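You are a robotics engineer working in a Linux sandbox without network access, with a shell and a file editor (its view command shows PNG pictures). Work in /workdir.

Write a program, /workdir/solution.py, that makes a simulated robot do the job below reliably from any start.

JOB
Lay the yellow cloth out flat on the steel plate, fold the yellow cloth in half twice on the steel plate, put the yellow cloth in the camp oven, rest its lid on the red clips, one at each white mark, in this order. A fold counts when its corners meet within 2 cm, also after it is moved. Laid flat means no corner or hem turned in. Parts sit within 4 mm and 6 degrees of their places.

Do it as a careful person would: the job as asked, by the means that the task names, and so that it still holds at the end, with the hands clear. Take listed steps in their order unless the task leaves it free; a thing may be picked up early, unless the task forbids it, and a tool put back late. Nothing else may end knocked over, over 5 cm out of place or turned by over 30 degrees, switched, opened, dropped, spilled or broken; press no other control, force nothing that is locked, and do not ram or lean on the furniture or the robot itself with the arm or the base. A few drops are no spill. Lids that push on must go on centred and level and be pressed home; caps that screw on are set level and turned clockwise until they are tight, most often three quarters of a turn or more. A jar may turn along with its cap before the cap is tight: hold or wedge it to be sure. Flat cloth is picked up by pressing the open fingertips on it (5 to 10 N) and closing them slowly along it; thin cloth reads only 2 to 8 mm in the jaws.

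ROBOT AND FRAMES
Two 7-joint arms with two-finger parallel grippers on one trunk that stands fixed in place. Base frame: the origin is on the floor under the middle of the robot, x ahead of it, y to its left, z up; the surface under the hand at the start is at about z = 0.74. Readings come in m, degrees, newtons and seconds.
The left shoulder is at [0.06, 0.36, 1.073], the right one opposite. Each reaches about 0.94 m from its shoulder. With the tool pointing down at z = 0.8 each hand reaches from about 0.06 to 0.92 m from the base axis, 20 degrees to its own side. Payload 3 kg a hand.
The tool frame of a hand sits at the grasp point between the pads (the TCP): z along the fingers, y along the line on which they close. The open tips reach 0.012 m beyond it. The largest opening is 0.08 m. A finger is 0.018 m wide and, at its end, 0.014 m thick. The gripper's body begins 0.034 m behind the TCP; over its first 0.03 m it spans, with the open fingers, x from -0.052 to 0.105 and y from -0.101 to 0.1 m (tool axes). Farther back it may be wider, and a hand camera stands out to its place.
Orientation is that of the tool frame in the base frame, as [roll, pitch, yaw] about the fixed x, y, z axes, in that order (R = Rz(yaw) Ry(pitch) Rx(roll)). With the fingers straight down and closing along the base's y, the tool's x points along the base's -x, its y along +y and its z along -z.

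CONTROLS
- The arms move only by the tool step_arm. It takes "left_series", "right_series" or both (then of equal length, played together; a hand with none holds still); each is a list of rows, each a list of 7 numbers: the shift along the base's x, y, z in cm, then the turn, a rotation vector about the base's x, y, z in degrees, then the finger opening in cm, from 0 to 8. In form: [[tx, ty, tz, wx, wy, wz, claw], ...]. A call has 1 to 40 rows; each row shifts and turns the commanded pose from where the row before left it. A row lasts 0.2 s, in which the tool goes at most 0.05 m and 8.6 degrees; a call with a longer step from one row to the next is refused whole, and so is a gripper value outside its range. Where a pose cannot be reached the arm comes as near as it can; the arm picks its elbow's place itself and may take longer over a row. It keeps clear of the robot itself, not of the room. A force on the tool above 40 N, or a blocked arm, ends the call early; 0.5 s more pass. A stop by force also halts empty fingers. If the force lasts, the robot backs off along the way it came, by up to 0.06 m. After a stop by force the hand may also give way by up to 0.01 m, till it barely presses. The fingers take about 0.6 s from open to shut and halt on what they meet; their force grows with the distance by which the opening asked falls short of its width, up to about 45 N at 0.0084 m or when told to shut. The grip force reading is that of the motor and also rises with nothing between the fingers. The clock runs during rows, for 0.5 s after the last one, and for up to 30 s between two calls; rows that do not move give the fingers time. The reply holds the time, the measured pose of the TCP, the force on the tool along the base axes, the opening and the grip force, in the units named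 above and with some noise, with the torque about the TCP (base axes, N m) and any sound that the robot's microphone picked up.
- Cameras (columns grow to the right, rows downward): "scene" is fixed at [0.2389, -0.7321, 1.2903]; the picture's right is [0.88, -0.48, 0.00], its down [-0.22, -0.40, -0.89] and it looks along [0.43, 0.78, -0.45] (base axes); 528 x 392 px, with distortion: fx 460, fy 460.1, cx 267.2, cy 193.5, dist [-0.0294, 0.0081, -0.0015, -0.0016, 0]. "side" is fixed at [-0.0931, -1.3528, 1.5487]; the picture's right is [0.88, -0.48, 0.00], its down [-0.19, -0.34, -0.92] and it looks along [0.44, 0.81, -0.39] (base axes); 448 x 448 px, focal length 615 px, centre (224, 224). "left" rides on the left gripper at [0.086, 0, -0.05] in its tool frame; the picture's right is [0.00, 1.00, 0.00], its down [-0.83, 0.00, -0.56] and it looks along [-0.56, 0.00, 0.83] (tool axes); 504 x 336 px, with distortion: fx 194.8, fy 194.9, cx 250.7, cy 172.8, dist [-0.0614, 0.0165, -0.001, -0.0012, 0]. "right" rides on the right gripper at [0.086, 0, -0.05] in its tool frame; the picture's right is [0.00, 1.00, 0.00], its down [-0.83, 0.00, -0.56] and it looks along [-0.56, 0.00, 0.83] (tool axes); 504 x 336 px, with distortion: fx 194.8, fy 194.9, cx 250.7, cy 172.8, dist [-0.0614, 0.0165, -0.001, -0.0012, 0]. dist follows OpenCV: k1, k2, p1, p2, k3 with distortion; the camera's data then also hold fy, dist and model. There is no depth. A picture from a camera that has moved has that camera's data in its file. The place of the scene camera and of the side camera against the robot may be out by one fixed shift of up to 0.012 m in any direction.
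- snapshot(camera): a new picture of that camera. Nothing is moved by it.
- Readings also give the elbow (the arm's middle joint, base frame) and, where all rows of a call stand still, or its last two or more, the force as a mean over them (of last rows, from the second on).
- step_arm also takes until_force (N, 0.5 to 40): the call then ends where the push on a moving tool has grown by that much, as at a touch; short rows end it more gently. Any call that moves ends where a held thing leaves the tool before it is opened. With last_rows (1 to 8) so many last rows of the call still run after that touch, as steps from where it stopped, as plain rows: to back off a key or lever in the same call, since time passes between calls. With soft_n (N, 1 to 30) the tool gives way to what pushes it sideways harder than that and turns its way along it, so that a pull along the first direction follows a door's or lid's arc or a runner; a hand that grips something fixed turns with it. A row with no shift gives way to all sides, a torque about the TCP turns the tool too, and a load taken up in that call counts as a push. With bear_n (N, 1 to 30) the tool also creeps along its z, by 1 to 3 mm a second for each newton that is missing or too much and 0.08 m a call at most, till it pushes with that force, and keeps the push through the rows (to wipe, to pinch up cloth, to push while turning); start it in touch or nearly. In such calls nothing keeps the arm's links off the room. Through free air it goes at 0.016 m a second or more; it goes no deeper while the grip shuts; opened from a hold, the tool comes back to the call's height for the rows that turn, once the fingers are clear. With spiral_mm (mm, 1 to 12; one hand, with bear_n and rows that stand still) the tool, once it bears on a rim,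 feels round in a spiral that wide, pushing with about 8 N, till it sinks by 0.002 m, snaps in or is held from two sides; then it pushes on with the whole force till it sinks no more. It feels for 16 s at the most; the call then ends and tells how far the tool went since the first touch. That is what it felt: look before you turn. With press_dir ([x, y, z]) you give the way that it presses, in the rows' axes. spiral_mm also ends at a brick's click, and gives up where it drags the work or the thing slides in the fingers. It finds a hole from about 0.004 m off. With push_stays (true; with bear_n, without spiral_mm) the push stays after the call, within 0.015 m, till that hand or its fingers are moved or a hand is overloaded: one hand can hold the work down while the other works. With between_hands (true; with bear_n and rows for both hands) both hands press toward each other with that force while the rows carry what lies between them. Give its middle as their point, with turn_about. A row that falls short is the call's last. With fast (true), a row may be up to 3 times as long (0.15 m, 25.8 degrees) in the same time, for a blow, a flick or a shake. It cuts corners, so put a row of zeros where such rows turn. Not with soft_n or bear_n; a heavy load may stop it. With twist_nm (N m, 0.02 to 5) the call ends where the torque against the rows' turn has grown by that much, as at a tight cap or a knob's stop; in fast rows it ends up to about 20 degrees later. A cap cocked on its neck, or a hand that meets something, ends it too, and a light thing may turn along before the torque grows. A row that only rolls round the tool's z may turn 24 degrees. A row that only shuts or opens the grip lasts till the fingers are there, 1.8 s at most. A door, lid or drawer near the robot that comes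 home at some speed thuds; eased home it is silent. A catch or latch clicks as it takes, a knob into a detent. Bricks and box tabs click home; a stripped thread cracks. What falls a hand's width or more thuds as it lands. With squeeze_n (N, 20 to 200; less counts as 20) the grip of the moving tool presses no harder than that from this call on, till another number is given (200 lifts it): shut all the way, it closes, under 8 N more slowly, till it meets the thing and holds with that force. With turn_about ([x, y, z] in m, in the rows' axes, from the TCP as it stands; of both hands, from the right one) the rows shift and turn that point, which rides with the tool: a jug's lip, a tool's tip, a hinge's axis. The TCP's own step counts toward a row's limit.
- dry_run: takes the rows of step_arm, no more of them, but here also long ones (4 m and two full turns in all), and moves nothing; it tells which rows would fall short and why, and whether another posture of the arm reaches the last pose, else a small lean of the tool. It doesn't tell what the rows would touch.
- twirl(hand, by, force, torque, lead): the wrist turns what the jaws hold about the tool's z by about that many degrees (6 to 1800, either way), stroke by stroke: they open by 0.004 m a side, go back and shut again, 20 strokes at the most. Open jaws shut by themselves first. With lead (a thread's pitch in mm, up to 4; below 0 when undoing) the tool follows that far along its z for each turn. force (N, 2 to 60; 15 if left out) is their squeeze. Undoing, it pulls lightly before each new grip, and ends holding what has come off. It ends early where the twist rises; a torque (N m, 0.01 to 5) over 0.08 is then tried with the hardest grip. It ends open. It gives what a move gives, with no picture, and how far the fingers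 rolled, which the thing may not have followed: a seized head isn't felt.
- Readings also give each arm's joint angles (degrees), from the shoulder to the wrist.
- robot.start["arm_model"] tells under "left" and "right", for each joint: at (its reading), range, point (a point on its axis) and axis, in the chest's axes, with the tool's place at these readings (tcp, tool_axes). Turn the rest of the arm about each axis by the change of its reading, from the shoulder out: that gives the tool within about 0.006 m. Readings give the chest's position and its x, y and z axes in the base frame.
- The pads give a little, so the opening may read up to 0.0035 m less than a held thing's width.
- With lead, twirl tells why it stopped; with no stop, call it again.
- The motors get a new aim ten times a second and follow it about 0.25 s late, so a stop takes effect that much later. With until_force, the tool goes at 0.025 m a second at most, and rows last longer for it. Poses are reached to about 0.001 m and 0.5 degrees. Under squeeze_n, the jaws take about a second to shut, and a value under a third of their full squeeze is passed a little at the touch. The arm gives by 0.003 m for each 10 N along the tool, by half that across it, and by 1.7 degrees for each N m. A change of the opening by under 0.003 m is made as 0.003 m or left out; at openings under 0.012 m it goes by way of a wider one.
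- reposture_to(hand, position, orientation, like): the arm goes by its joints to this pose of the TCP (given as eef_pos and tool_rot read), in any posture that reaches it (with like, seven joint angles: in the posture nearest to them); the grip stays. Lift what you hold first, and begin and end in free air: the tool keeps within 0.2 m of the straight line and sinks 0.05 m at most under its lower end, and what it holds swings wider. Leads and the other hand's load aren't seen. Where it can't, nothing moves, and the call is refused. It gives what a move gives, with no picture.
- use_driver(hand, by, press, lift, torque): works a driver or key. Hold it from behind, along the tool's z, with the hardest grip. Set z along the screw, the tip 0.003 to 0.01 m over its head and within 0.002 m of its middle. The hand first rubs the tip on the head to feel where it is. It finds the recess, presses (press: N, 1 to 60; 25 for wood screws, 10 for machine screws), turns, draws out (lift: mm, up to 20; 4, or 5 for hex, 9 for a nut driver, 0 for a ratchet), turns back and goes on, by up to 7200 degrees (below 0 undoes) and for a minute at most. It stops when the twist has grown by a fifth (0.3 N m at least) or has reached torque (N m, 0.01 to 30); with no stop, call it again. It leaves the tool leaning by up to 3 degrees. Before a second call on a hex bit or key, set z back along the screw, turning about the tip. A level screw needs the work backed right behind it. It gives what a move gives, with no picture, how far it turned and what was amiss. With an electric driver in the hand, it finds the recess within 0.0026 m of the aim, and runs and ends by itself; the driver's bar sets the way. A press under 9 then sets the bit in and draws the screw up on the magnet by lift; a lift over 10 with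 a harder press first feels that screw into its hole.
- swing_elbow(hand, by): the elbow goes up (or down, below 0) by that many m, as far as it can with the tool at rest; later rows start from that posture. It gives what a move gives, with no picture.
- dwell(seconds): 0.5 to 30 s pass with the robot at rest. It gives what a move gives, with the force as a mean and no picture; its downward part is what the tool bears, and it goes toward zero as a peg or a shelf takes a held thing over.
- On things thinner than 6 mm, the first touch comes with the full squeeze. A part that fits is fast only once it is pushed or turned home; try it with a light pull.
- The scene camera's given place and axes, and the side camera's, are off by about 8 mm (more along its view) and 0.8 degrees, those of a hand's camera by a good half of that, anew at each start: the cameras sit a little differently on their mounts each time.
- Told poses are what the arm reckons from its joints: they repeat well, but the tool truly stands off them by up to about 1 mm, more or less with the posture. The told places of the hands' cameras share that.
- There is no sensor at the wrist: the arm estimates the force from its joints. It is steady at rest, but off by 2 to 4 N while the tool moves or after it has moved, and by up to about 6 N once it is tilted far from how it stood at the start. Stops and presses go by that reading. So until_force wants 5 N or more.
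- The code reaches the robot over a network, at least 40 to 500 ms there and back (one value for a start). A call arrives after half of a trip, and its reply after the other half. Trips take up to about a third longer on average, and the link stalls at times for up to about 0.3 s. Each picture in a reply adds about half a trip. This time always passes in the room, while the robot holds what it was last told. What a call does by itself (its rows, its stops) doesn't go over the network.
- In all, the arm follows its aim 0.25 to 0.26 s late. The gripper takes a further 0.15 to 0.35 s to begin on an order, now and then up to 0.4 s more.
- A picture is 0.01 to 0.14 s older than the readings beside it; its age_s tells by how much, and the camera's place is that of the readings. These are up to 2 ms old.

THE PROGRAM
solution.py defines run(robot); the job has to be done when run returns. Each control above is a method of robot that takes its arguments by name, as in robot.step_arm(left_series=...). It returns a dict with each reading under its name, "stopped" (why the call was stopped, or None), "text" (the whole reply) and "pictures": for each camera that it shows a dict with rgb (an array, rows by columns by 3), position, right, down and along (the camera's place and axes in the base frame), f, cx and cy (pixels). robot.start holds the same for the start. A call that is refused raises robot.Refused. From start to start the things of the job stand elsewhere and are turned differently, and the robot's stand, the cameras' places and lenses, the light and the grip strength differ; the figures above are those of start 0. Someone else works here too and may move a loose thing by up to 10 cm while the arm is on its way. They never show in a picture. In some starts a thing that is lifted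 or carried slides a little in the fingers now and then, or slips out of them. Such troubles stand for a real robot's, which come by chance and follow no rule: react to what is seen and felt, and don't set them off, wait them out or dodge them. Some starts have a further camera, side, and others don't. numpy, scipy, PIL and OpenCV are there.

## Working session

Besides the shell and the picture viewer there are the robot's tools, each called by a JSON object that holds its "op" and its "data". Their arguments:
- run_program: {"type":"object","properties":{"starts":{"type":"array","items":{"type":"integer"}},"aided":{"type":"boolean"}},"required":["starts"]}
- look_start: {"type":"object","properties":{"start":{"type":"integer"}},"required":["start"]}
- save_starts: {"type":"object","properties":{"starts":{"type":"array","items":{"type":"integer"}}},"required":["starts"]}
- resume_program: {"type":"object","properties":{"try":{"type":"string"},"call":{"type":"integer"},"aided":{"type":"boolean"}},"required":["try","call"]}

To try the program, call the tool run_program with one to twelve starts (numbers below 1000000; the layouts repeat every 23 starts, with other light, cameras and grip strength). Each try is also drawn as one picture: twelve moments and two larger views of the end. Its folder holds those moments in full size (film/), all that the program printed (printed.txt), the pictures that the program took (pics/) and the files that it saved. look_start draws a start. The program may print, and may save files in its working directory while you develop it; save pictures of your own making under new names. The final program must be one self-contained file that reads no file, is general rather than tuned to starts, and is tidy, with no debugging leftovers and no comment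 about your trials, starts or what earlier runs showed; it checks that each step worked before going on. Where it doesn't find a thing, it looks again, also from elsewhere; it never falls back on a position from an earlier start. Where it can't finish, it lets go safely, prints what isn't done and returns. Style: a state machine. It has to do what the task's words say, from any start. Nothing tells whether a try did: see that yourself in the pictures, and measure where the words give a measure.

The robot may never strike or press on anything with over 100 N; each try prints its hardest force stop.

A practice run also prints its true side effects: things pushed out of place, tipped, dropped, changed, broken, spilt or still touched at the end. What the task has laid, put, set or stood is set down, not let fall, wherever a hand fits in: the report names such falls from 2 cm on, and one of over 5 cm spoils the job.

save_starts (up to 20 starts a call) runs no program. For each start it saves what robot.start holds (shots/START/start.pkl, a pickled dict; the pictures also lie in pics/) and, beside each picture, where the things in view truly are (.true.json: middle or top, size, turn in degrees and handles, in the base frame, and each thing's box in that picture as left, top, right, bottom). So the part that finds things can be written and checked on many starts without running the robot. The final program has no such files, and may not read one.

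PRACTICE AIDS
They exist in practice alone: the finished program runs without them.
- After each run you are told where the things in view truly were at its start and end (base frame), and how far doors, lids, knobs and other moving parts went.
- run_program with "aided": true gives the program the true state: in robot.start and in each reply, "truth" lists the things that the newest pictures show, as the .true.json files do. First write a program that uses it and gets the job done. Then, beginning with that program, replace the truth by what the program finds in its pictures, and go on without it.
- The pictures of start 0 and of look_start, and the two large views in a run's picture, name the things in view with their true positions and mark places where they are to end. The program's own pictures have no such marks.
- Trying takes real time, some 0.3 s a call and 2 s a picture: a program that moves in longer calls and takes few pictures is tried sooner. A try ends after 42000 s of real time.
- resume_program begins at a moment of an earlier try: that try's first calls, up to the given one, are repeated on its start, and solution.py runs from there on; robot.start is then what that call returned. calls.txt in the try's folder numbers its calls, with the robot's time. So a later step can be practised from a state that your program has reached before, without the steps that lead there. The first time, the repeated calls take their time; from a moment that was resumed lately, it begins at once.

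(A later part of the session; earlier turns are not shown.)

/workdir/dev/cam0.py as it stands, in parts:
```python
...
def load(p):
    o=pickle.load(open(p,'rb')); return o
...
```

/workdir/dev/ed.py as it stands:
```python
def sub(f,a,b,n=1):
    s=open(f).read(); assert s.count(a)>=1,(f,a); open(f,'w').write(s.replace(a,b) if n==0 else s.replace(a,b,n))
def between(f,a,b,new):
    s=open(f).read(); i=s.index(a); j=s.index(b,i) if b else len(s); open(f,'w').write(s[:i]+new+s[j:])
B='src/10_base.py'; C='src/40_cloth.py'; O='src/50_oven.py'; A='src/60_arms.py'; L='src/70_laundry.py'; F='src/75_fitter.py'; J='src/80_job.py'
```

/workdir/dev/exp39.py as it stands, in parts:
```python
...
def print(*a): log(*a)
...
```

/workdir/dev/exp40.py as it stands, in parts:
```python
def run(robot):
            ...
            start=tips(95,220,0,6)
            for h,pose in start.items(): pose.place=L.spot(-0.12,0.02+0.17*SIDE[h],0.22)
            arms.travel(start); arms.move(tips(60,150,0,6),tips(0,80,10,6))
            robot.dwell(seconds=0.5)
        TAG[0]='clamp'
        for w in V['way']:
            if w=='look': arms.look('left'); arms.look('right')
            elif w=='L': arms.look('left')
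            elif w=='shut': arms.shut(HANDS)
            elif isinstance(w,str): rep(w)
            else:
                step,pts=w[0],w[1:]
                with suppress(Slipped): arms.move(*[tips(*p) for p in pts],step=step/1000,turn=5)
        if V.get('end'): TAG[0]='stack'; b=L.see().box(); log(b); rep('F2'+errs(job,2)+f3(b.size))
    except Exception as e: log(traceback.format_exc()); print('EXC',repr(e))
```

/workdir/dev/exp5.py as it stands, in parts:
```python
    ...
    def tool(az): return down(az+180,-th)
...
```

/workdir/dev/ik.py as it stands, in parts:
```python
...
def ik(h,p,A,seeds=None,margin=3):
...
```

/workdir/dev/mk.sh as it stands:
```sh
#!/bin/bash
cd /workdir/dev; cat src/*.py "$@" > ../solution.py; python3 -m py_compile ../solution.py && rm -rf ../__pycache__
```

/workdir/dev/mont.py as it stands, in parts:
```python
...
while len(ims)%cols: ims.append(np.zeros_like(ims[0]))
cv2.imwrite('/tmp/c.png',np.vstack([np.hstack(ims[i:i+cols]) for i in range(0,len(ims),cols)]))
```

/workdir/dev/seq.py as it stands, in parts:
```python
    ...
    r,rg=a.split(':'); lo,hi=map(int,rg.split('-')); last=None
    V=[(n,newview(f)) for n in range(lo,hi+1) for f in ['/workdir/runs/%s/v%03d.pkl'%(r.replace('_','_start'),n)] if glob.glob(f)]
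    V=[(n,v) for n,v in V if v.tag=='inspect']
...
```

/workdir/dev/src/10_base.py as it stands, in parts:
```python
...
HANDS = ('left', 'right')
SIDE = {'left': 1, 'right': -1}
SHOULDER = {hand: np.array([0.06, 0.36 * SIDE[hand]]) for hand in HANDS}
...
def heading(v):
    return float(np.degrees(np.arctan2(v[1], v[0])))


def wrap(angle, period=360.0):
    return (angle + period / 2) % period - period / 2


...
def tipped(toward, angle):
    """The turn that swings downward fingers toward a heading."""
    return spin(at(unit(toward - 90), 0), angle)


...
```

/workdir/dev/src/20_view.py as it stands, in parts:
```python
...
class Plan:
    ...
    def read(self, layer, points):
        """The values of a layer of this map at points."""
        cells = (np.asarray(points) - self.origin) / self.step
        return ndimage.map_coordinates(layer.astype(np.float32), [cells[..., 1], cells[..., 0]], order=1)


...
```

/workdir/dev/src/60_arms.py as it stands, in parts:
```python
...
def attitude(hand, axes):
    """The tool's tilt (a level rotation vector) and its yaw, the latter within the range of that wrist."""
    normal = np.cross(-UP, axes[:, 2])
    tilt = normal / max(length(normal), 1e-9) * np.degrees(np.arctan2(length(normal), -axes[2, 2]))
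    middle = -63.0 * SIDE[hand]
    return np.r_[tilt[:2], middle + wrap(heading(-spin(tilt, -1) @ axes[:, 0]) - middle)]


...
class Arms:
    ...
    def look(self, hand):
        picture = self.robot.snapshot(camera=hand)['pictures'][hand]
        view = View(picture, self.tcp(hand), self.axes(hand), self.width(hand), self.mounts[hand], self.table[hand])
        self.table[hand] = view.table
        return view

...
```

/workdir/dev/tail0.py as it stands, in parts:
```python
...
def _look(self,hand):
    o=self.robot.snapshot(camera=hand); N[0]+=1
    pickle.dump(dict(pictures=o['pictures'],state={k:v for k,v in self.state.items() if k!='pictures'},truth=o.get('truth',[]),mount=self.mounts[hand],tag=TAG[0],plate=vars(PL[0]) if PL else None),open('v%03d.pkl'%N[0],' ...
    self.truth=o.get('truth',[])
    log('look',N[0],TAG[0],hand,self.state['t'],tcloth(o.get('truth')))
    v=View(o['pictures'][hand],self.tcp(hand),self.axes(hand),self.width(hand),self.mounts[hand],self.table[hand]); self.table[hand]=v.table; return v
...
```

{"op": "resume_program", "data": {"try": "125_start12", "call": 199, "aided": true}}

```text
start 12: the program ran to its end; ended at 407 s after 40 calls; force stops 0; side effects: ov cloth is still touched; picture: runs/127_start12/film.png
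truly, at the start (base frame, m): yellow cloth middle [0.676, 0.537, 0.759], its own corners [[0.672, 0.545, 0.741], [0.682, 0.451, 0.746], [0.697, 0.455, 0.763], [0.602, 0.611, 0.741]], 29% lying open; steel plate top [0.765, 0.085, 0.74], turned -90.0 degrees; oven top [0.817, -0.255, 0.766], turned -98.0 degrees; camp oven middle [0.817, -0.255, 0.786], turned -98.0 degrees; rim clip middle [0.587, -0.128, 0.76], turned -86.0 degrees; rim clip middle [0.591, -0.182, 0.76], turned -86.0 degrees; rim clip middle [0.595, -0.236, 0.76], turned -86.0 degrees; rim clip middle [0.599, -0.289, 0.76], turned -86.0 degrees; rim clip middle [0.603, -0.343, 0.76], turned -86.0 degrees; camp oven lid middle [0.934, 0.462, 0.766], turned -73.0 degrees; clip board middle [0.595, -0.236, 0.752], turned -86.0 degrees
truly, at the end (base frame, m): yellow cloth middle [0.658, 0.107, 0.744], its own corners [[0.793, 0.175, 0.741], [0.791, 0.177, 0.746], [0.542, 0.173, 0.756], [0.54, 0.166, 0.752]], 48% lying open; steel plate top [0.765, 0.085, 0.74], turned -90.0 degrees; oven top [0.817, -0.255, 0.766], turned -98.0 degrees; camp oven middle [0.817, -0.255, 0.786], turned -98.0 degrees; rim clip middle [0.587, -0.128, 0.76], turned -86.0 degrees; rim clip middle [0.591, -0.182, 0.76], turned -86.0 degrees; rim clip middle [0.595, -0.236, 0.76], turned -86.0 degrees; rim clip middle [0.599, -0.289, 0.76], turned -86.0 degrees; rim clip middle [0.603, -0.343, 0.76], turned -86.0 degrees; camp oven lid middle [0.934, 0.462, 0.766], turned -73.0 degrees; clip board middle [0.595, -0.236, 0.752], turned -86.0 degrees
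[2, 3, 1, 0] brink -0.219 z 0.7411
S (44 -122 2)(48 -119 -0)(39 152 5)(41 155 1) w79.6/30.0
box (134 -2) -0.1 (247 139)
T (-18 68 -7)(-14 63 -10)(254 68 4)(257 65 -0) w79.6/30.0
under (-10 68 -9)(-9 63 -10)(254 68 4)(257 65 1) w59.6/60.0
up (-6 67 12)(-5 63 9)(254 68 4)(257 65 1) w59.6/60.0
shut. (-4 69 15)(-6 62 11)(245 73 5)(247 71 -0) w10.8/3.2
```

```bash
cd /workdir/dev; tail -22 ../runs/127_start12/log.txt | cut -c1-260; cat > hv.py <<'EOF'
# hv.py run_start cols n...  : crops of hand pictures round the fingers
import sys,pickle,cv2,numpy as np
r=sys.argv[1].replace('_','_start'); cols=int(sys.argv[2]); ims=[]
full='full' in sys.argv
for n in sys.argv[3:]:
    if n=='full': continue
    o=pickle.load(open('/workdir/runs/%s/v%03d.pkl'%(r,int(n)),'rb')); h,c=list(o['pictures'].items())[0]
    im=c['rgb'][:,:,::-1]; im=im.copy() if full else cv2.resize(im[60:260,120:380],None,fx=1.2,fy=1.2); cv2.putText(im,n+h[0],(3,14),0,0.5,(0,0,255)); ims.append(im)
while len(ims)%cols: ims.append(ims[0]*0)
cv2.imwrite('/tmp/c.png',np.vstack([np.hstack(ims[i:i+cols]) for i in range(0,len(ims),cols)]))
EOF
python3 hv.py 127_12 4 3 5 7 9 4 6 8 10
```

```text
  372.1 l(664 105 837) q28/-26/44 y-90 w79.6 F(-1 0 -0)  
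  373.0 l(664 104 883) q30/-23/48 y-90 w79.6 F(-1 1 0) r(565 -276 991) q-20/13/40 y-90 w30.0 F(-2 0 0)  
  374.2 l(664 104 980) q34/-17/58 y-90 w79.6 F(-0 -1 -0)  
  377.5 l(619 125 1015) q-21/-42/16 y-179 w79.6 F(-0 -0 -1)  
  378.5 l(619 124 1016) q-21/-42/16 y-179 w79.6 F(-1 -2 0)  
look 2 strip left 378.5 (803 169 741)(800 172 745)(528 172 734)(532 167 731) 0.49 0.754
  380.7 l(659 109 1016) q-18/-34/17 y-179 w59.6 F(-1 -1 1) r(612 -267 991) q-20/16/43 y-90 w60.0 F(-1 0 0)  
  388.4 l(644 273 962) q23/12/47 y-90 w59.6 F(-2 -0 0) r(645 -66 961) q21/8/44 y90 w60.0 F(-2 0 -0)  
  391.1 l(575 154 836) q25/9/9 y-91 w59.6 F(-0 0 -1) r(574 48 838) q14/-5/15 y91 w60.0 F(-2 0 0)  
  396.1 l(532 154 747) q53/-138/29 y-94 w59.6 F(2 -0 0) r(532 49 746) q-19/-5/-21 y94 w60.0 F(-3 0 1)  
look 3 clamp left 396.1 (803 169 741)(800 172 745)(528 172 734)(532 167 730) 0.49 0.753
look 4 clamp right 396.1 (803 169 741)(800 172 745)(528 172 734)(532 167 730) 0.49 0.753
  398.2 l(560 154 747) q52/-135/27 y-94 w59.6 F(-1 -2 -2) r(560 48 746) q-18/-7/-18 y94 w60.0 F(-3 -0 -1)  
look 5 clamp left 398.2 (803 169 742)(800 172 745)(536 172 732)(537 167 731) 0.49 0.753
look 6 clamp right 398.2 (803 169 742)(800 171 745)(536 172 732)(537 167 731) 0.49 0.753
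  400.9 l(563 154 769) q53/-130/26 y-94 w59.6 F(-1 0 -0) r(563 48 769) q-17/-8/-16 y94 w60.0 F(-2 0 0)  
look 7 clamp left 400.9 (803 169 742)(800 172 745)(540 171 753)(541 167 750) 0.48 0.77
look 8 clamp right 400.9 (803 169 742)(800 172 745)(540 172 753)(541 167 750) 0.48 0.77
  405.3 l(542 154 758) q54/-136/28 y-94 w10.8 F(2 0 7) r(541 49 755) q-19/-6/-19 y94 w3.2 F(-1 0 1)  
  406.3 l(542 154 758) q54/-136/28 y-94 w10.8 F(2 0 7) r(541 49 755) q-19/-6/-19 y94 w3.2 F(-1 0 1)  
look 9 clamp left 406.3 (793 175 741)(791 177 746)(542 173 756)(540 166 752) 0.48 0.767
look 10 clamp right 406.3 (793 175 741)(791 177 746)(542 173 756)(540 166 752) 0.48 0.767
```

View /tmp/c.png

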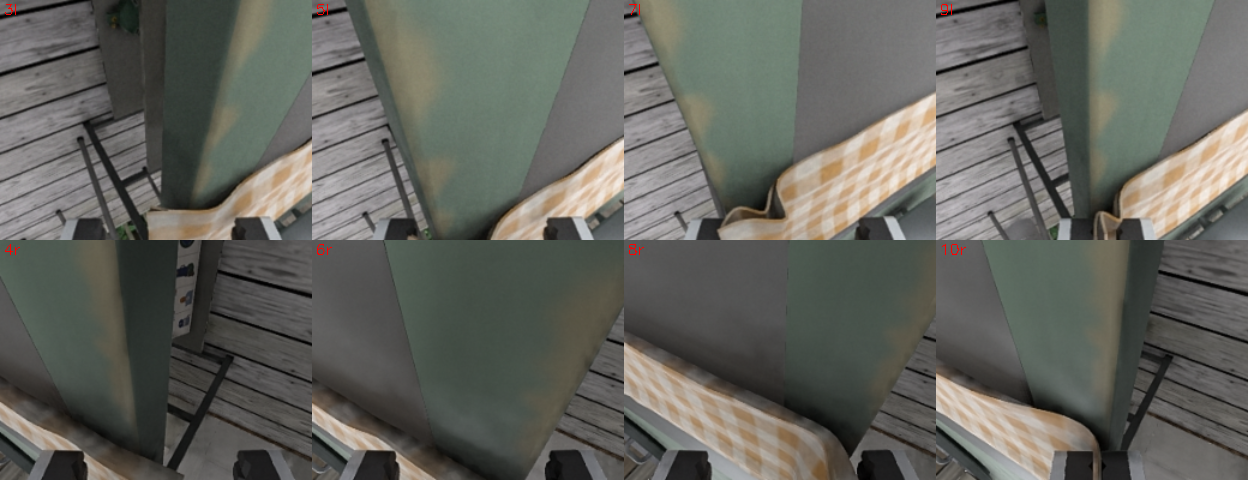

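```bash
cd /workdir/dev; grep -n dwell ../runs/127_start12/calls.txt | tail -2; sed -i 's/im\[60:260,120:380\],None,fx=1.2,fy=1.2/im[170:336,120:380],None,fx=1.15,fy=1.15/' hv.py
cat > queue.txt <<'EOF'
dict(run='125_start12',order=[2,3,1,0],way=[(25,(-35,30,35,8),(-35,-27,35,8)),(8,(-6,-27,35,8),(-6,-27,35,8)),'L','under',(3,(-6,-8,35,8),(-6,-8,35,8)),'L','mid',(3,(-5,4,35,8),(-5,4,35,8)),'L','up',(3,(3,4,35,8),(3,4,35,8)),'look','in',(2,(3,4,35,2)),'look',(2,(3,4,35,0)),'shut','L','shut.'])
EOF
```

```text
223:223 392.2 s dwell
```

{"op": "resume_program", "data": {"try": "127_start12", "call": 223, "aided": true}}

```text
start 12: the program ran to its end; ended at 394 s after 1 calls; force stops 0; side effects: none; picture: runs/128_start12/film.png
truly, at the start (base frame, m): yellow cloth middle [0.676, 0.537, 0.759], its own corners [[0.672, 0.545, 0.741], [0.682, 0.451, 0.746], [0.697, 0.455, 0.763], [0.602, 0.611, 0.741]], 29% lying open; steel plate top [0.765, 0.085, 0.74], turned -90.0 degrees; oven top [0.817, -0.255, 0.766], turned -98.0 degrees; camp oven middle [0.817, -0.255, 0.786], turned -98.0 degrees; rim clip middle [0.587, -0.128, 0.76], turned -86.0 degrees; rim clip middle [0.591, -0.182, 0.76], turned -86.0 degrees; rim clip middle [0.595, -0.236, 0.76], turned -86.0 degrees; rim clip middle [0.599, -0.289, 0.76], turned -86.0 degrees; rim clip middle [0.603, -0.343, 0.76], turned -86.0 degrees; camp oven lid middle [0.934, 0.462, 0.766], turned -73.0 degrees; clip board middle [0.595, -0.236, 0.752], turned -86.0 degrees
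truly, at the end (base frame, m): yellow cloth middle [0.664, 0.105, 0.742], its own corners [[0.803, 0.169, 0.741], [0.8, 0.172, 0.745], [0.528, 0.172, 0.734], [0.532, 0.167, 0.731]], 49% lying open; steel plate top [0.765, 0.085, 0.74], turned -90.0 degrees; oven top [0.817, -0.255, 0.766], turned -98.0 degrees; camp oven middle [0.817, -0.255, 0.786], turned -98.0 degrees; rim clip middle [0.587, -0.128, 0.76], turned -86.0 degrees; rim clip middle [0.591, -0.182, 0.76], turned -86.0 degrees; rim clip middle [0.595, -0.236, 0.76], turned -86.0 degrees; rim clip middle [0.599, -0.289, 0.76], turned -86.0 degrees; rim clip middle [0.603, -0.343, 0.76], turned -86.0 degrees; camp oven lid middle [0.934, 0.462, 0.766], turned -73.0 degrees; clip board middle [0.595, -0.236, 0.752], turned -86.0 degrees
EXC Unreachable('a pose is out of reach')
```

```bash
cd /workdir/dev; grep -v "^look" ../runs/128_start12/log.txt | tail -8 | cut -c1-200; python3 hv.py 128_12 4 1 2 3 4 5 6 7 8
```

```text
           ~~~~~~~~~^^^^^^^^^^^^^^^^^^^^^^^^^^^^^^^^^^^^^^^^
  File "solution.py", line 1902, in _p
    try: return _play(self,series,**o)
                ~~~~~^^^^^^^^^^^^^^^^^
  File "solution.py", line 828, in play
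    raise Unreachable('a pose is out of reach')
<run_path>.Unreachable: a pose is out of reach
Traceback (most recent call last):
  File "/workdir/dev/hv.py", line 7, in <module>
    o=pickle.load(open('/workdir/runs/%s/v%03d.pkl'%(r,int(n)),'rb')); h,c=list(o['pictures'].items())[0]
                  ~~~~^^^^^^^^^^^^^^^^^^^^^^^^^^^^^^^^^^^^^^^^^^^^^^
FileNotFoundError: [Errno 2] No such file or directory: '/workdir/runs/128_start12/v001.pkl'
```

View /tmp/c.png

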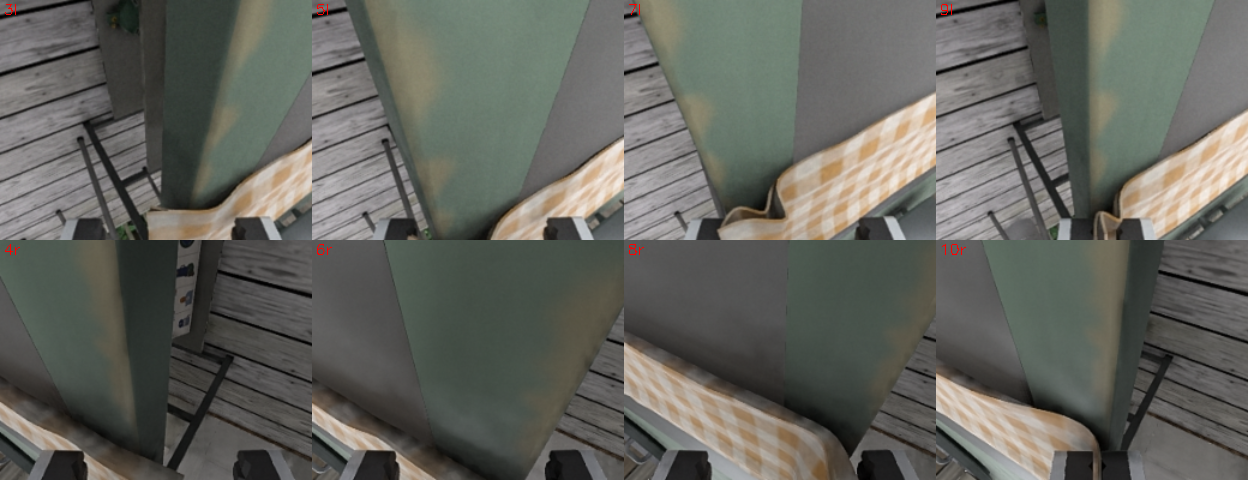

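```bash
cd /workdir/dev; head -4 ../runs/128_start12/log.txt | cut -c1-500; cat > /tmp/k.py <<'EOF'
exec(open('/workdir/dev/ik.py').read())
def pose(h,x,y,z,p,lean,sp=0.106):
    s=SIDE[h]; return np.array([x,y+s*sp/2,z]), tipped(0,p)@tool(-90*s,lean)
for p in (30,35,40,45,50):
  for h in HANDS:
    P,A=pose(h,0.54,0.10,0.75,p,15); inward=-SIDE[h]*heading(P[:2]-SHOULDER[h]); roll=inward+SIDE[h]*attitude(h,A)[2]
    o=[]
    for seed in ([inward,45,0,110,0,-10,roll],[inward-50,45,50,110,-135,30,roll+135],[inward+50,45,-50,110,135,30,roll-135]):
        seed[6]=np.clip(wrap(seed[6]+45)-45,-200,110)
        c,q=ik(h,P,A,[seed]); o.append('%.0f:'%c+' '.join('%.0f'%a for a in q))
    print(p,h,' | '.join(o))
EOF
python3 /tmp/k.py
```

```text
VAR dict(run='125_start12',order=[2,3,1,0],way=[(25,(-35,30,35,8),(-35,-27,35,8)),(8,(-6,-27,35,8),(-6,-27,35,8)),'L','under',(3,(-6,-8,35,8),(-6,-8,35,8)),'L','mid',(3,(-5,4,35,8),(-5,4,35,8)),'L','up',(3,(3,4,35,8),(3,4,35,8)),'look','in',(2,(3,4,35,2)),'look',(2,(3,4,35,0)),'shut','L','shut.'])
plate Plate(centre=array([0.76487812, 0.08427293]), yaw=np.float64(-0.03220176093566163), half=array([0.18509252, 0.18511267]), z=np.float64(0.7411068726214036), brink=-0.218545814320445)
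  394.0 l(541 154 807) q8/-0/-33 y-94 w79.6 F(1 -0 1) r(538 49 804) q-27/-3/-21 y95 w80.0 F(-2 -1 1)   left hand out of reach, approached as far as the arm can: row 6 (row 6: joint 6 at its end (1 is at the shoulder); short by 0.005 m and 2.0 degrees)
Traceback (most recent call last):
30 left 9:13 39 8 141 0 -30 -76 | 0:-17 41 31 124 -151 13 58 | 4:67 42 -35 127 137 21 -184
30 right 0:56 47 -14 122 4 -20 -49 | 9:3 51 34 111 -125 25 45 | 7:82 55 -35 106 128 9 -153
35 left 22:19 38 4 141 0 -30 -74 | 0:-30 47 43 128 -151 24 49 | 12:70 43 -39 128 141 23 -186
35 right 0:67 51 -26 123 -5 -25 -34 | 5:4 50 34 112 -130 28 49 | 6:84 57 -37 105 137 9 -161
40 left 35:26 38 -2 141 0 -30 -71 | 0:-39 54 51 132 -155 33 42 | 0:83 52 -49 131 157 31 -191
40 right 0:63 52 -16 122 20 -30 -59 | 2:5 49 34 113 -134 32 53 | 7:88 61 -40 103 141 7 -162
45 left 48:38 39 -13 141 0 -30 -64 | 0:-45 60 54 134 -161 41 39 | 0:103 75 -59 134 161 41 -168
45 right 4:83 62 -40 123 -0 -30 -24 | 0:6 49 34 114 -139 37 56 | 0:96 68 -49 104 158 9 -170
50 left 60:60 45 -31 140 0 -30 -50 | 10:-45 60 55 136 -161 46 38 | 11:116 96 -61 135 161 44 -145
50 right 9:92 70 -49 123 -0 -30 -14 | 0:8 48 33 116 -143 42 61 | 0:105 78 -56 105 160 12 -160
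```

```bash
cd /workdir/dev; cat > /tmp/k.py <<'EOF'
exec(open('/workdir/dev/ik.py').read())
def pose(h,x,y,z,p,lean,sp=0.106):
    s=SIDE[h]; return np.array([x,y+s*sp/2,z]), tipped(0,p)@tool(-90*s,lean)
for h in HANDS:
  q=None
  for x,y,z,p,sp in ((0.62,0.1,0.95,35,0.3),(0.56,0.1,0.85,38,0.106),(0.53,0.1,0.75,38,0.106),(0.58,0.1,0.9,25,0.106),(0.56,0.1,1.02,10,0.106),(0.49,0.1,1.02,10,0.106),(0.49,0.1,0.92,10,0.106),(0.62,0.1,0.88,10,0.106),(0.74,0.1,0.87,10,0.106),(0.66,0.1,0.84,25,0.106),(0.6,0.1,0.765,35,0.106)):
    P,A=pose(h,x,y,z,p,15,sp); inward=-SIDE[h]*heading(P[:2]-SHOULDER[h]); roll=inward+SIDE[h]*attitude(h,A)[2]
    c,q=ik(h,P,A,[q if q is not None else [inward-45,30,45,115,-110,30,roll+110]]); print(h,x,z,p,'in %.0f roll %.0f'%(inward,roll),'%.0f:'%c+' '.join('%.0f'%a for a in q))
EOF
python3 /tmp/k.py
```

```text
left 0.62 0.95 35 in 11 roll -84 0:-51 21 50 134 -81 -3 -21
left 0.56 0.85 38 in 22 roll -73 6:19 25 3 147 0 -30 -74
left 0.53 0.75 38 in 24 roll -71 32:25 37 -1 143 0 -30 -71
left 0.58 0.9 25 in 22 roll -72 4:-1 15 22 143 -3 -4 -72
left 0.56 1.02 10 in 22 roll -69 0:-13 -4 34 135 22 36 -87
left 0.49 1.02 10 in 26 roll -66 0:-4 -16 28 146 30 36 -89
left 0.49 0.92 10 in 26 roll -66 3:-2 -1 29 149 29 19 -91
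left 0.62 0.88 10 in 20 roll -71 0:18 21 2 126 28 21 -97
left 0.74 0.87 10 in 17 roll -74 0:26 38 -11 99 33 34 -100
left 0.66 0.84 25 in 19 roll -74 0:42 33 -18 117 80 11 -141
left 0.6 0.765 35 in 21 roll -74 0:54 41 -28 118 144 17 -198
right 0.62 0.95 35 in 29 roll -66 0:-25 29 50 121 -89 15 3
right 0.56 0.85 38 in 39 roll -56 0:-5 41 44 116 -116 28 34
right 0.53 0.75 38 in 41 roll -54 0:24 43 14 111 -132 20 65
right 0.58 0.9 25 in 38 roll -55 0:25 27 10 120 -40 7 -22
right 0.56 1.02 10 in 39 roll -52 0:-14 21 55 116 -18 36 -42
right 0.49 1.02 10 in 43 roll -48 0:-18 8 61 127 -5 31 -46
right 0.49 0.92 10 in 43 roll -48 0:34 15 9 131 7 18 -55
right 0.62 0.88 10 in 36 roll -55 0:14 35 22 107 -11 24 -51
right 0.74 0.87 10 in 31 roll -60 0:9 55 29 76 -21 39 -53
right 0.66 0.84 25 in 34 roll -59 0:1 49 33 99 -70 19 -11
right 0.6 0.765 35 in 37 roll -58 0:19 48 14 100 -117 12 44
```

```bash
cd /workdir/dev
cat > queue.txt <<'EOF'
dict(run='125_start12',order=[2,3,1,0],way=[(25,(-30,30,27,8),(-30,-25,27,8)),(8,(-10,-25,27,8),(-10,-25,27,8)),'L','under',(3,(-10,-8,27,8),(-10,-8,27,8)),'L','mid',(3,(-9,2,27,8),(-6,6,27,8),(-6,6,27,8)),'L','up',(3,(3,5,27,8),(3,5,27,8)),'look','in',(2,(3,4,27,2)),'look',(2,(3,4,27,0)),'shut','L','shut.'])
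EOF
```

```text
(no output)
```

{"op": "resume_program", "data": {"try": "127_start12", "call": 223, "aided": true}}

```text
start 12: the program ran to its end; ended at 410 s after 21 calls; force stops 0; side effects: ov cloth is still touched; picture: runs/129_start12/film.png
truly, at the start (base frame, m): yellow cloth middle [0.676, 0.537, 0.759], its own corners [[0.672, 0.545, 0.741], [0.682, 0.451, 0.746], [0.697, 0.455, 0.763], [0.602, 0.611, 0.741]], 29% lying open; steel plate top [0.765, 0.085, 0.74], turned -90.0 degrees; oven top [0.817, -0.255, 0.766], turned -98.0 degrees; camp oven middle [0.817, -0.255, 0.786], turned -98.0 degrees; rim clip middle [0.587, -0.128, 0.76], turned -86.0 degrees; rim clip middle [0.591, -0.182, 0.76], turned -86.0 degrees; rim clip middle [0.595, -0.236, 0.76], turned -86.0 degrees; rim clip middle [0.599, -0.289, 0.76], turned -86.0 degrees; rim clip middle [0.603, -0.343, 0.76], turned -86.0 degrees; camp oven lid middle [0.934, 0.462, 0.766], turned -73.0 degrees; clip board middle [0.595, -0.236, 0.752], turned -86.0 degrees
truly, at the end (base frame, m): yellow cloth middle [0.656, 0.108, 0.744], its own corners [[0.79, 0.176, 0.741], [0.789, 0.178, 0.745], [0.531, 0.17, 0.774], [0.543, 0.152, 0.761]], 48% lying open; steel plate top [0.765, 0.085, 0.74], turned -90.0 degrees; oven top [0.817, -0.255, 0.766], turned -98.0 degrees; camp oven middle [0.817, -0.255, 0.786], turned -98.0 degrees; rim clip middle [0.587, -0.128, 0.76], turned -86.0 degrees; rim clip middle [0.591, -0.182, 0.76], turned -86.0 degrees; rim clip middle [0.595, -0.236, 0.76], turned -86.0 degrees; rim clip middle [0.599, -0.289, 0.76], turned -86.0 degrees; rim clip middle [0.603, -0.343, 0.76], turned -86.0 degrees; camp oven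 lid middle [0.934, 0.462, 0.766], turned -73.0 degrees; clip board middle [0.595, -0.236, 0.752], turned -86.0 degrees
under (-18 68 -7)(-14 63 -11)(254 68 4)(257 65 -0) w79.6/80.0
mid (-19 69 6)(-15 64 4)(254 68 4)(257 65 -0) w79.6/80.0
up (-14 67 26)(-11 62 20)(254 68 4)(257 65 1) w79.6/80.0
in (-9 67 25)(-2 62 20)(254 68 4)(257 65 1) w79.6/80.0
shut. (-15 66 33)(-3 48 20)(243 74 4)(244 72 -0) w3.2/2.8
```

```bash
cd /workdir/dev; grep -v "^look" ../runs/129_start12/log.txt | tail -8 | cut -c1-200; python3 hv.py 129_12 4 1 2 3 4 5 6 7 8
```

```text
  394.2 l(547 154 745) q18/7/-30 y-94 w79.6 F(1 -1 1) r(547 48 745) q-14/-8/-17 y93 w80.0 F(-2 -0 1)  
  395.6 l(566 154 745) q17/6/-28 y-94 w79.6 F(-1 -1 0) r(566 48 744) q-13/-10/-14 y94 w80.0 F(-3 0 1)  
  397.9 l(566 155 762) q17/7/-26 y-94 w79.6 F(-1 -1 -1) r(566 49 762) q-12/-10/-13 y94 w80.0 F(-2 -1 -1)  
  400.3 l(571 155 776) q18/6/-24 y-94 w79.6 F(0 -0 -1) r(571 48 776) q-12/-11/-12 y94 w80.0 F(-2 -0 -1)  
  402.2 l(580 154 775) q17/6/-23 y-94 w79.6 F(-0 -1 0) r(580 48 775) q-12/-11/-11 y94 w80.0 F(-4 1 -1)  
  406.5 l(553 154 760) q17/7/-28 y-94 w19.6 F(0 -1 0) r(553 48 760) q-14/-9/-15 y93 w20.0 F(-1 -0 1)  
  408.6 l(545 154 758) q17/7/-30 y-94 w3.2 F(0 -1 3) r(544 49 756) q-14/-9/-16 y93 w2.8 F(-2 1 0)  
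  409.6 l(545 154 758) q17/7/-30 y-94 w3.2 F(0 -1 4) r(544 49 756) q-14/-9/-16 y93 w2.8 F(-2 1 0)  
```

View /tmp/c.png

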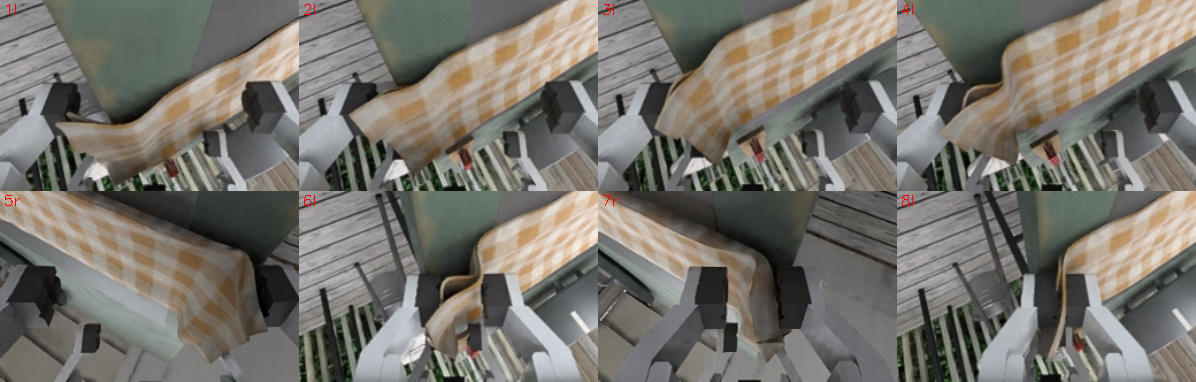

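```bash
cd /workdir/dev
cat > queue.txt <<'EOF'
dict(run='125_start12',order=[2,3,1,0],way=[(25,(-30,30,27,8),(-30,-24,27,8)),(8,(-10,-24,27,8),(-10,-24,27,8)),(3,(-10,6,27,8),(-10,6,27,8)),'L','mid',(3,(-9,18,27,8),(-9,18,27,8)),'L','up',(2,(-9,18,27,2)),'look',(2,(-9,18,27,0)),'shut','look','shut.',(20,(10,70,20),(30,160,10),(20,270,5),(-55,280,0),(-55,190,0)),'hang',(20,(20,150,0),(100,135,0),(190,130,0)),'drawn','look'])
EOF
```

```text
(no output)
```

{"op": "resume_program", "data": {"try": "127_start12", "call": 223, "aided": true}}

```text
start 12: the program ran to its end; ended at 418 s after 22 calls; force stops 0; side effects: ov cloth is still touched; picture: runs/130_start12/film.png
truly, at the start (base frame, m): yellow cloth middle [0.676, 0.537, 0.759], its own corners [[0.672, 0.545, 0.741], [0.682, 0.451, 0.746], [0.697, 0.455, 0.763], [0.602, 0.611, 0.741]], 29% lying open; steel plate top [0.765, 0.085, 0.74], turned -90.0 degrees; oven top [0.817, -0.255, 0.766], turned -98.0 degrees; camp oven middle [0.817, -0.255, 0.786], turned -98.0 degrees; rim clip middle [0.587, -0.128, 0.76], turned -86.0 degrees; rim clip middle [0.591, -0.182, 0.76], turned -86.0 degrees; rim clip middle [0.595, -0.236, 0.76], turned -86.0 degrees; rim clip middle [0.599, -0.289, 0.76], turned -86.0 degrees; rim clip middle [0.603, -0.343, 0.76], turned -86.0 degrees; camp oven lid middle [0.934, 0.462, 0.766], turned -73.0 degrees; clip board middle [0.595, -0.236, 0.752], turned -86.0 degrees
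truly, at the end (base frame, m): yellow cloth middle [0.677, 0.106, 0.778], its own corners [[0.562, 0.172, 0.743], [0.566, 0.176, 0.741], [0.737, 0.169, 0.882], [0.736, 0.165, 0.877]], 34% lying open; steel plate top [0.765, 0.085, 0.74], turned -90.0 degrees; oven top [0.817, -0.255, 0.766], turned -98.0 degrees; camp oven middle [0.817, -0.255, 0.786], turned -98.0 degrees; rim clip middle [0.587, -0.128, 0.76], turned -86.0 degrees; rim clip middle [0.591, -0.182, 0.76], turned -86.0 degrees; rim clip middle [0.595, -0.236, 0.76], turned -86.0 degrees; rim clip middle [0.599, -0.289, 0.76], turned -86.0 degrees; rim clip middle [0.603, -0.343, 0.76], turned -86.0 degrees; camp oven lid middle [0.934, 0.462, 0.766], turned -73.0 degrees; clip board middle [0.595, -0.236, 0.752], turned -86.0 degrees; camp oven leaflet middle [1.098, 0.026, 0.873], turned -90.0 degrees
mid (-16 66 23)(-14 61 19)(254 68 4)(257 65 -0) w79.6/80.0
up (-12 65 30)(-10 60 25)(254 68 4)(257 65 1) w79.6/80.0
shut. (-13 64 28)(-11 60 23)(254 68 4)(257 65 1) w2.4/2.4
hang (-55 64 200)(-56 60 195)(-65 62 -77)(-74 56 -82) w2.4/2.4
drawn (191 65 141)(191 61 136)(20 72 -0)(16 68 2) w2.4/2.4
```

```bash
cd /workdir/dev; grep -v "^look" ../runs/130_start12/log.txt | tail -4 | cut -c1-200; python3 hv.py 130_12 3 1 2 3 4 5 6
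```

```text
  407.5 l(532 154 770) q18/7/-30 y-94 w2.4 F(1 -1 -0) r(532 48 770) q-16/-8/-15 y93 w2.4 F(-2 0 1)  
  408.5 l(532 154 770) q18/7/-30 y-94 w2.4 F(1 -1 -0) r(532 48 770) q-16/-8/-15 y93 w2.4 F(-2 0 1)  
  414.2 l(490 154 942) q36/28/35 y-90 w2.4 F(-0 0 1) r(491 48 942) q26/9/32 y90 w2.4 F(-1 1 0)  
  418.0 l(737 155 883) q22/-0/46 y-90 w2.4 F(-1 -1 1) r(736 49 883) q16/-0/53 y90 w2.4 F(-1 0 0)  
```

View /tmp/c.png

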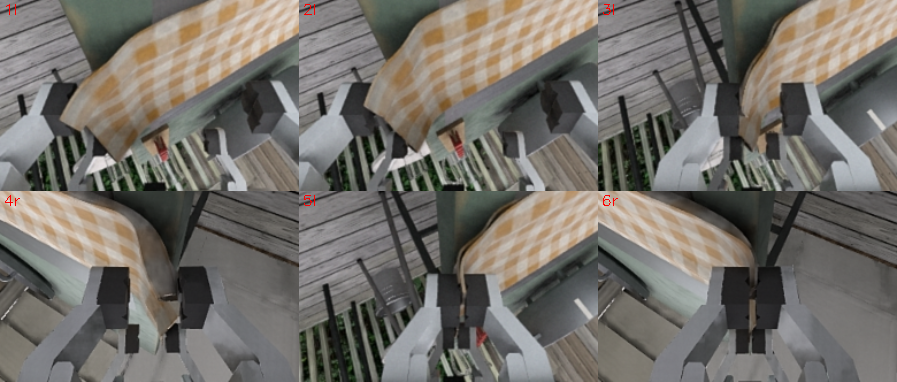

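```bash
cd /workdir/dev; python3 - <<'EOF'
from ed import *
sub('exp40.py',"""            elif w=='shut'""","""            elif w=='see': TAG[0]='lay'; arms.look('left'); arms.look('right')
            elif w=='shut'""")
EOF
./mk.sh tail0.py exp40.py
cat > queue.txt <<'EOF'
dict(run='125_start12',order=[2,3,1,0],end=1,way=[(25,(-30,30,27,8),(-30,-24,27,8)),(8,(-10,-24,27,8),(-10,-24,27,8)),(3,(-10,9,27,8),(-10,9,27,8)),(2,(-10,10,27,0)),'shut','shut.',(20,(10,70,20),(30,160,10),(20,270,5),(-55,280,0),(-55,190,0)),(20,(20,150,0),(100,130,0),(202,115,0)),'drawn','see',(15,(160,112,8),(120,90,18)),'see',(12,(85,55,25)),'over','see',(8,(55,15,27),(55,15,27)),'placed','see',(2,(52,15,27,1),(46,15,27,2),(36,15,27,3)),'open',(10,(30,50,20,3))])
EOF
```

```text
(no output)
```

{"op": "resume_program", "data": {"try": "127_start12", "call": 223, "aided": true}}

```text
start 12: the program ran to its end; ended at 435 s after 33 calls; force stops 0; side effects: none; picture: runs/131_start12/film.png
truly, at the start (base frame, m): yellow cloth middle [0.676, 0.537, 0.759], its own corners [[0.672, 0.545, 0.741], [0.682, 0.451, 0.746], [0.697, 0.455, 0.763], [0.602, 0.611, 0.741]], 29% lying open; steel plate top [0.765, 0.085, 0.74], turned -90.0 degrees; oven top [0.817, -0.255, 0.766], turned -98.0 degrees; camp oven middle [0.817, -0.255, 0.786], turned -98.0 degrees; rim clip middle [0.587, -0.128, 0.76], turned -86.0 degrees; rim clip middle [0.591, -0.182, 0.76], turned -86.0 degrees; rim clip middle [0.595, -0.236, 0.76], turned -86.0 degrees; rim clip middle [0.599, -0.289, 0.76], turned -86.0 degrees; rim clip middle [0.603, -0.343, 0.76], turned -86.0 degrees; camp oven lid middle [0.934, 0.462, 0.766], turned -73.0 degrees; clip board middle [0.595, -0.236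, 0.752], turned -86.0 degrees
truly, at the end (base frame, m): yellow cloth middle [0.636, 0.105, 0.744], its own corners [[0.559, 0.17, 0.743], [0.564, 0.175, 0.741], [0.582, 0.169, 0.748], [0.582, 0.165, 0.746]], 28% lying open; steel plate top [0.765, 0.085, 0.74], turned -90.0 degrees; oven top [0.817, -0.255, 0.766], turned -98.0 degrees; camp oven middle [0.817, -0.255, 0.786], turned -98.0 degrees; rim clip middle [0.587, -0.128, 0.76], turned -86.0 degrees; rim clip middle [0.591, -0.182, 0.76], turned -86.0 degrees; rim clip middle [0.595, -0.236, 0.76], turned -86.0 degrees; rim clip middle [0.599, -0.289, 0.76], turned -86.0 degrees; rim clip middle [0.603, -0.343, 0.76], turned -86.0 degrees; camp oven lid middle [0.934, 0.462, 0.766], turned -73.0 degrees; clip board middle [0.595, -0.236, 0.752], turned -86.0 degrees
shut. (-17 65 25)(-15 60 21)(239 71 5)(242 68 1) w2.8/2.8
drawn (203 65 130)(203 60 126)(21 71 -0)(16 66 2) w2.8/2.8
over (79 65 69)(80 61 64)(21 71 -0)(16 66 2) w2.8/2.8
placed (50 64 30)(51 59 25)(18 71 -0)(14 66 2) w2.8/2.8
open (39 66 13)(36 61 6)(18 71 -0)(13 66 2) w29.6/30.4
F2[24](151 143) (36 65 7)(36 61 5)(18 71 -0)(13 66 2) w79.6/30.4
```

```bash
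cd /workdir/dev; grep -v "^look" ../runs/131_start12/log.txt | tail -14 | head -7 | cut -c1-160; python3 hv.py 131_12 3 1 3 5 7 8 9 full
```

```text
  404.4 l(531 154 763) q18/7/-31 y-94 w2.8 F(-1 -2 1) r(531 49 762) q-15/-8/-16 y94 w2.8 F(-2 -0 0)  
  410.0 l(491 155 943) q33/26/36 y-90 w2.8 F(-1 0 0) r(490 49 943) q26/9/32 y90 w2.8 F(0 -0 1)  
  413.8 l(749 154 868) q20/1/46 y-90 w2.8 F(-1 -0 1) r(748 48 867) q16/-0/54 y90 w2.8 F(-0 1 -1)  
  416.3 l(663 154 842) q21/0/6 y-92 w2.8 F(-1 -1 -1) r(664 48 843) q9/-8/14 y93 w2.8 F(-1 -0 1)  
  418.2 l(626 156 806) q16/-2/-12 y-94 w2.8 F(0 0 0) r(626 48 806) q-2/-11/-1 y93 w2.8 F(-3 -0 0)  
  420.9 l(597 153 767) q13/-0/-21 y-93 w2.8 F(-0 -2 1) r(596 49 766) q-9/-9/-10 y94 w2.8 F(-2 -0 0)  
  423.4 l(590 154 773) q12/-0/-22 y-93 w29.6 F(-1 -1 0) r(591 48 773) q-10/-9/-11 y93 w30.4 F(-2 1 0)  
```

View /tmp/c.png

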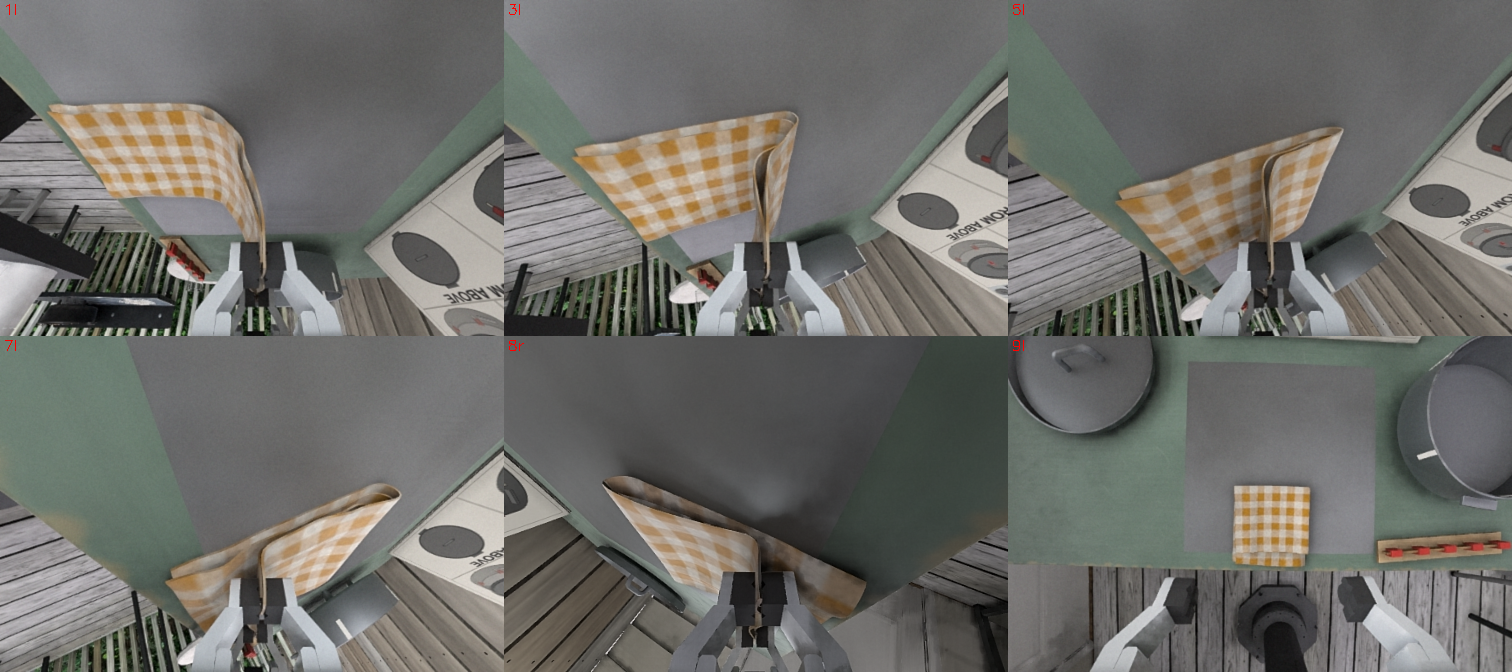

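```bash
cd /workdir/dev; cp -r src src_old4; grep -h "^plate" ../runs/12[45]_start*/log.txt | sed 's/np.float64//g; s/Plate(centre=array//; s/half=array([^)]*)//' | awk '{print}' | cut -c1-150 | sed -E 's/([0-9]\.[0-9]{4})[0-9]+/\1/g' | sort -u | head -24; cat src/30_plate.py | sed -n 1,40p
```

```text
plate ([0.7634, 0.0839]), yaw=(-0.0056), , z=(0.7428), brink=-0.2180)
plate ([0.7635, 0.0869]), yaw=(-0.0322), , z=(0.7416), brink=-0.2175)
plate ([0.7637 , 0.0841]), yaw=(-0.0218), , z=(0.7411), brink=-0.2185)
plate ([0.7642, 0.0850]), yaw=(-0.0196), , z=(0.7447), brink=-0.2169)
plate ([0.7642, 0.0851]), yaw=(-0.0921), , z=(0.7408), brink=-0.2183)
plate ([0.7643, 0.0854]), yaw=(-0.0025), , z=(0.7397), brink=-0.2178)
plate ([0.7644, 0.0851]), yaw=(-0.0169), , z=(0.7375), brink=-0.2195)
plate ([0.7644, 0.0851]), yaw=(-0.0386), , z=(0.7394), brink=-0.2180)
plate ([0.7645, 0.0846]), yaw=(0.0229), , z=(0.7409), brink=-0.2190)
plate ([0.7645, 0.0852]), yaw=(-0.1018), , z=(0.7410), brink=-0.2183)
plate ([0.7645, 0.0853]), yaw=(-0.0339), , z=(0.7396), brink=-0.2192)
plate ([0.7647, 0.0852]), yaw=(0.0335), , z=(0.7418), brink=-0.2188)
plate ([0.7648, 0.0842]), yaw=(-0.0040), , z=(0.7421), brink=-0.2176)
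plate ([0.7648, 0.0842]), yaw=(-0.0322), , z=(0.7411), brink=-0.2185)
plate ([0.7649 , 0.0854]), yaw=(0.0216), , z=(0.7430), brink=-0.2180)
plate ([0.7650, 0.0847]), yaw=(-0.1204), , z=(0.7430), brink=-0.2177)
plate ([0.7650, 0.0853]), yaw=(-0.0634), , z=(0.7406), brink=-0.2192)
plate ([0.7650, 0.0853]), yaw=(0.0150), , z=(0.7423), brink=-0.2175)
plate ([0.7650, 0.0854]), yaw=(-0.0727), , z=(0.7408), brink=-0.2187)
plate ([0.7652, 0.0844]), yaw=(-0.0465), , z=(0.7393), brink=-0.2189)
plate ([0.7652, 0.0845]), yaw=(-0.0174), , z=(0.7431), brink=-0.2178)
plate ([0.7652, 0.0856]), yaw=(-0.1262), , z=(0.7375), brink=-0.2187)
plate ([0.7653, 0.0852]), yaw=(0.0737), , z=(0.7416), brink=-0.2182)
plate ([0.7658, 0.0834]), yaw=(-0.0232), , z=(0.7428), brink=-0.2195)
# ---------------------------------------------------------------- the plate and the cameras' mounts

def greenness(colours):
    """About 1 on the table top, about -1 on bare steel, NaN on anything coloured."""
    level = 1 + colours[..., GREEN] / 0.052
    return np.where(np.abs(colours[..., WARM]) < 0.12, level, np.nan)


@dataclass
class Plate:
    """The steel plate; its own axes u and v run away from the robot and to the left."""
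    centre: np.ndarray
    yaw: float
    half: np.ndarray
    z: float
    brink: float                # u of the table's near edge

    def point(self, u, v):
        return self.centre + u * unit(self.yaw) + v * unit(self.yaw + 90)

    def local(self, xy):
        return (np.asarray(xy)[..., :2] - self.centre) @ np.array([unit(self.yaw), unit(self.yaw + 90)]).T

    def sides(self):
        """Outward normal, distance from the middle and half length of each side."""
        return [(unit(self.yaw + 90 * k), self.half[k % 2], self.half[1 - k % 2]) for k in range(4)]


def find_plate(views):
    """The grey rectangle in the green top, from the straight colour steps in all the views."""
    middle, step, bins = np.array([0.75, 0.0]), 0.004, 400
    places, slopes = [], []
    for view in views:
        plan = Plan(view, middle, 0.55, SURFACE_Z, step)
        level = cv2.GaussianBlur(np.clip(greenness(plan.colours), -1, 1), (3, 3), 0)
        slope = np.nan_to_num(np.dstack(np.gradient(level)[::-1]))
        steep = np.linalg.norm(slope, axis=2) > 0.25
        places.append(plan.xy[steep] - middle)
        slopes.append(slope[steep])
    places, slopes = np.vstack(places), np.vstack(slopes)
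```

```bash
cd /workdir/dev; for s in 12 13 14 15 16 17 18 19 20 21 22 23; do f=../runs/125_start$s/log.txt; echo $s $(grep -m1 "^plate" $f | grep -o "z=np.float64(0.7..." | cut -c14-) $(grep "bear_n': 6" $f | grep -o "l([0-9 -]*)" | awk '{printf "%s", $3}' | tr ')' ' ') "|" $(grep -A0 "bear_n': 7" $f | tail -3 | head -1 | cut -c1-120); done; grep -n "touch\|plate.z" src/75_fitter.py | head -20
```

```text
12 0.7411 754 754 754 754 754 754 | 324.5 l(759 215 755) q15/-4/40 y-89 w35.2 F(-0 1 6) r(762 18 755) q3/8/54 y-89 w35.2 F(-2 -3 7) {'bear_n': 7}
13 0.7393 755 755 754 754 754 754 | 283.7 l(752 212 755) q15/-4/39 y-91 w44.1 F(-2 1 7) r(749 15 754) q5/6/49 y-91 w44.1 F(0 -2 8) {'bear_n': 7}
14 0.7406 755 755 754 754 754 754 754 754 754 754 | 470.3 l(748 214 755) q15/-3/38 y-90 w4.5 F(-0 1 2) r(746 16 755) q4/6/48 y-91 w4.8 F(0 2 -1) {'bear_n': 7} stopped in
15 0.7411 754 754 753 753 753 752 | 272.4 l(755 212 754) q16/-4/39 y-90 w34.9 F(0 3 7) r(753 14 755) q5/6/50 y-90 w34.7 F(3 -4 5) {'bear_n': 7}
16 0.7408 754 755 754 754 754 754 | 327.6 l(752 212 755) q15/-4/39 y-91 w34.7 F(-3 1 6) r(750 15 755) q4/6/49 y-91 w34.7 F(-0 -1 7) {'bear_n': 7}
17 0.7428 754 754 754 754 | 287.4 l(759 212 755) q15/-3/40 y-90 w43.6 F(0 -1 7) r(759 15 755) q3/8/52 y-90 w43.6 F(-1 -2 6) {'bear_n': 7}
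18 0.7408 758 754 753 753 | 293.4 l(756 214 755) q15/-4/40 y-90 w44.0 F(-1 1 7) r(754 15 754) q5/6/50 y-90 w44.3 F(-0 -2 7) {'bear_n': 7}
19 0.7423 754 754 753 753 | 319.1 l(748 213 754) q15/-4/38 y-89 w35.2 F(-1 0 7) r(750 16 755) q3/8/50 y-89 w35.4 F(1 -2 7) {'bear_n': 7}
20 0.7428 754 754 753 753 753 753 753 753 753 753 753 753 | 523.1 l(750 212 754) q15/-4/38 y-90 w34.9 F(-3 -0 8) r(751 16 754) q5/6/49 y-90 w35.3 F(1 1 7) {'bear_n': 7}
21 0.7447 753 753 753 753 | 342.6 l(747 214 754) q15/-4/38 y-91 w44.1 F(-1 1 7) r(745 17 755) q5/6/48 y-91 w44.1 F(-2 -2 3) {'bear_n': 7}
22 0.7421 754 754 | 250.7 l(749 209 755) q15/-4/38 y-90 w43.7 F(-2 2 7) r(749 12 755) q5/6/48 y-90 w44.2 F(-1 -3 7) {'bear_n': 7}
23 0.7431 754 754 754 754 754 754 754 754 754 754 | 423.6 l(757 211 755) q15/-4/39 y-89 w35.0 F(-0 -0 7) r(758 14 755) q3/8/51 y-89 w35.3 F(-2 -1 7) {'bear_n': 7}
20:        self.arms, self.z = arms, plate.z
```

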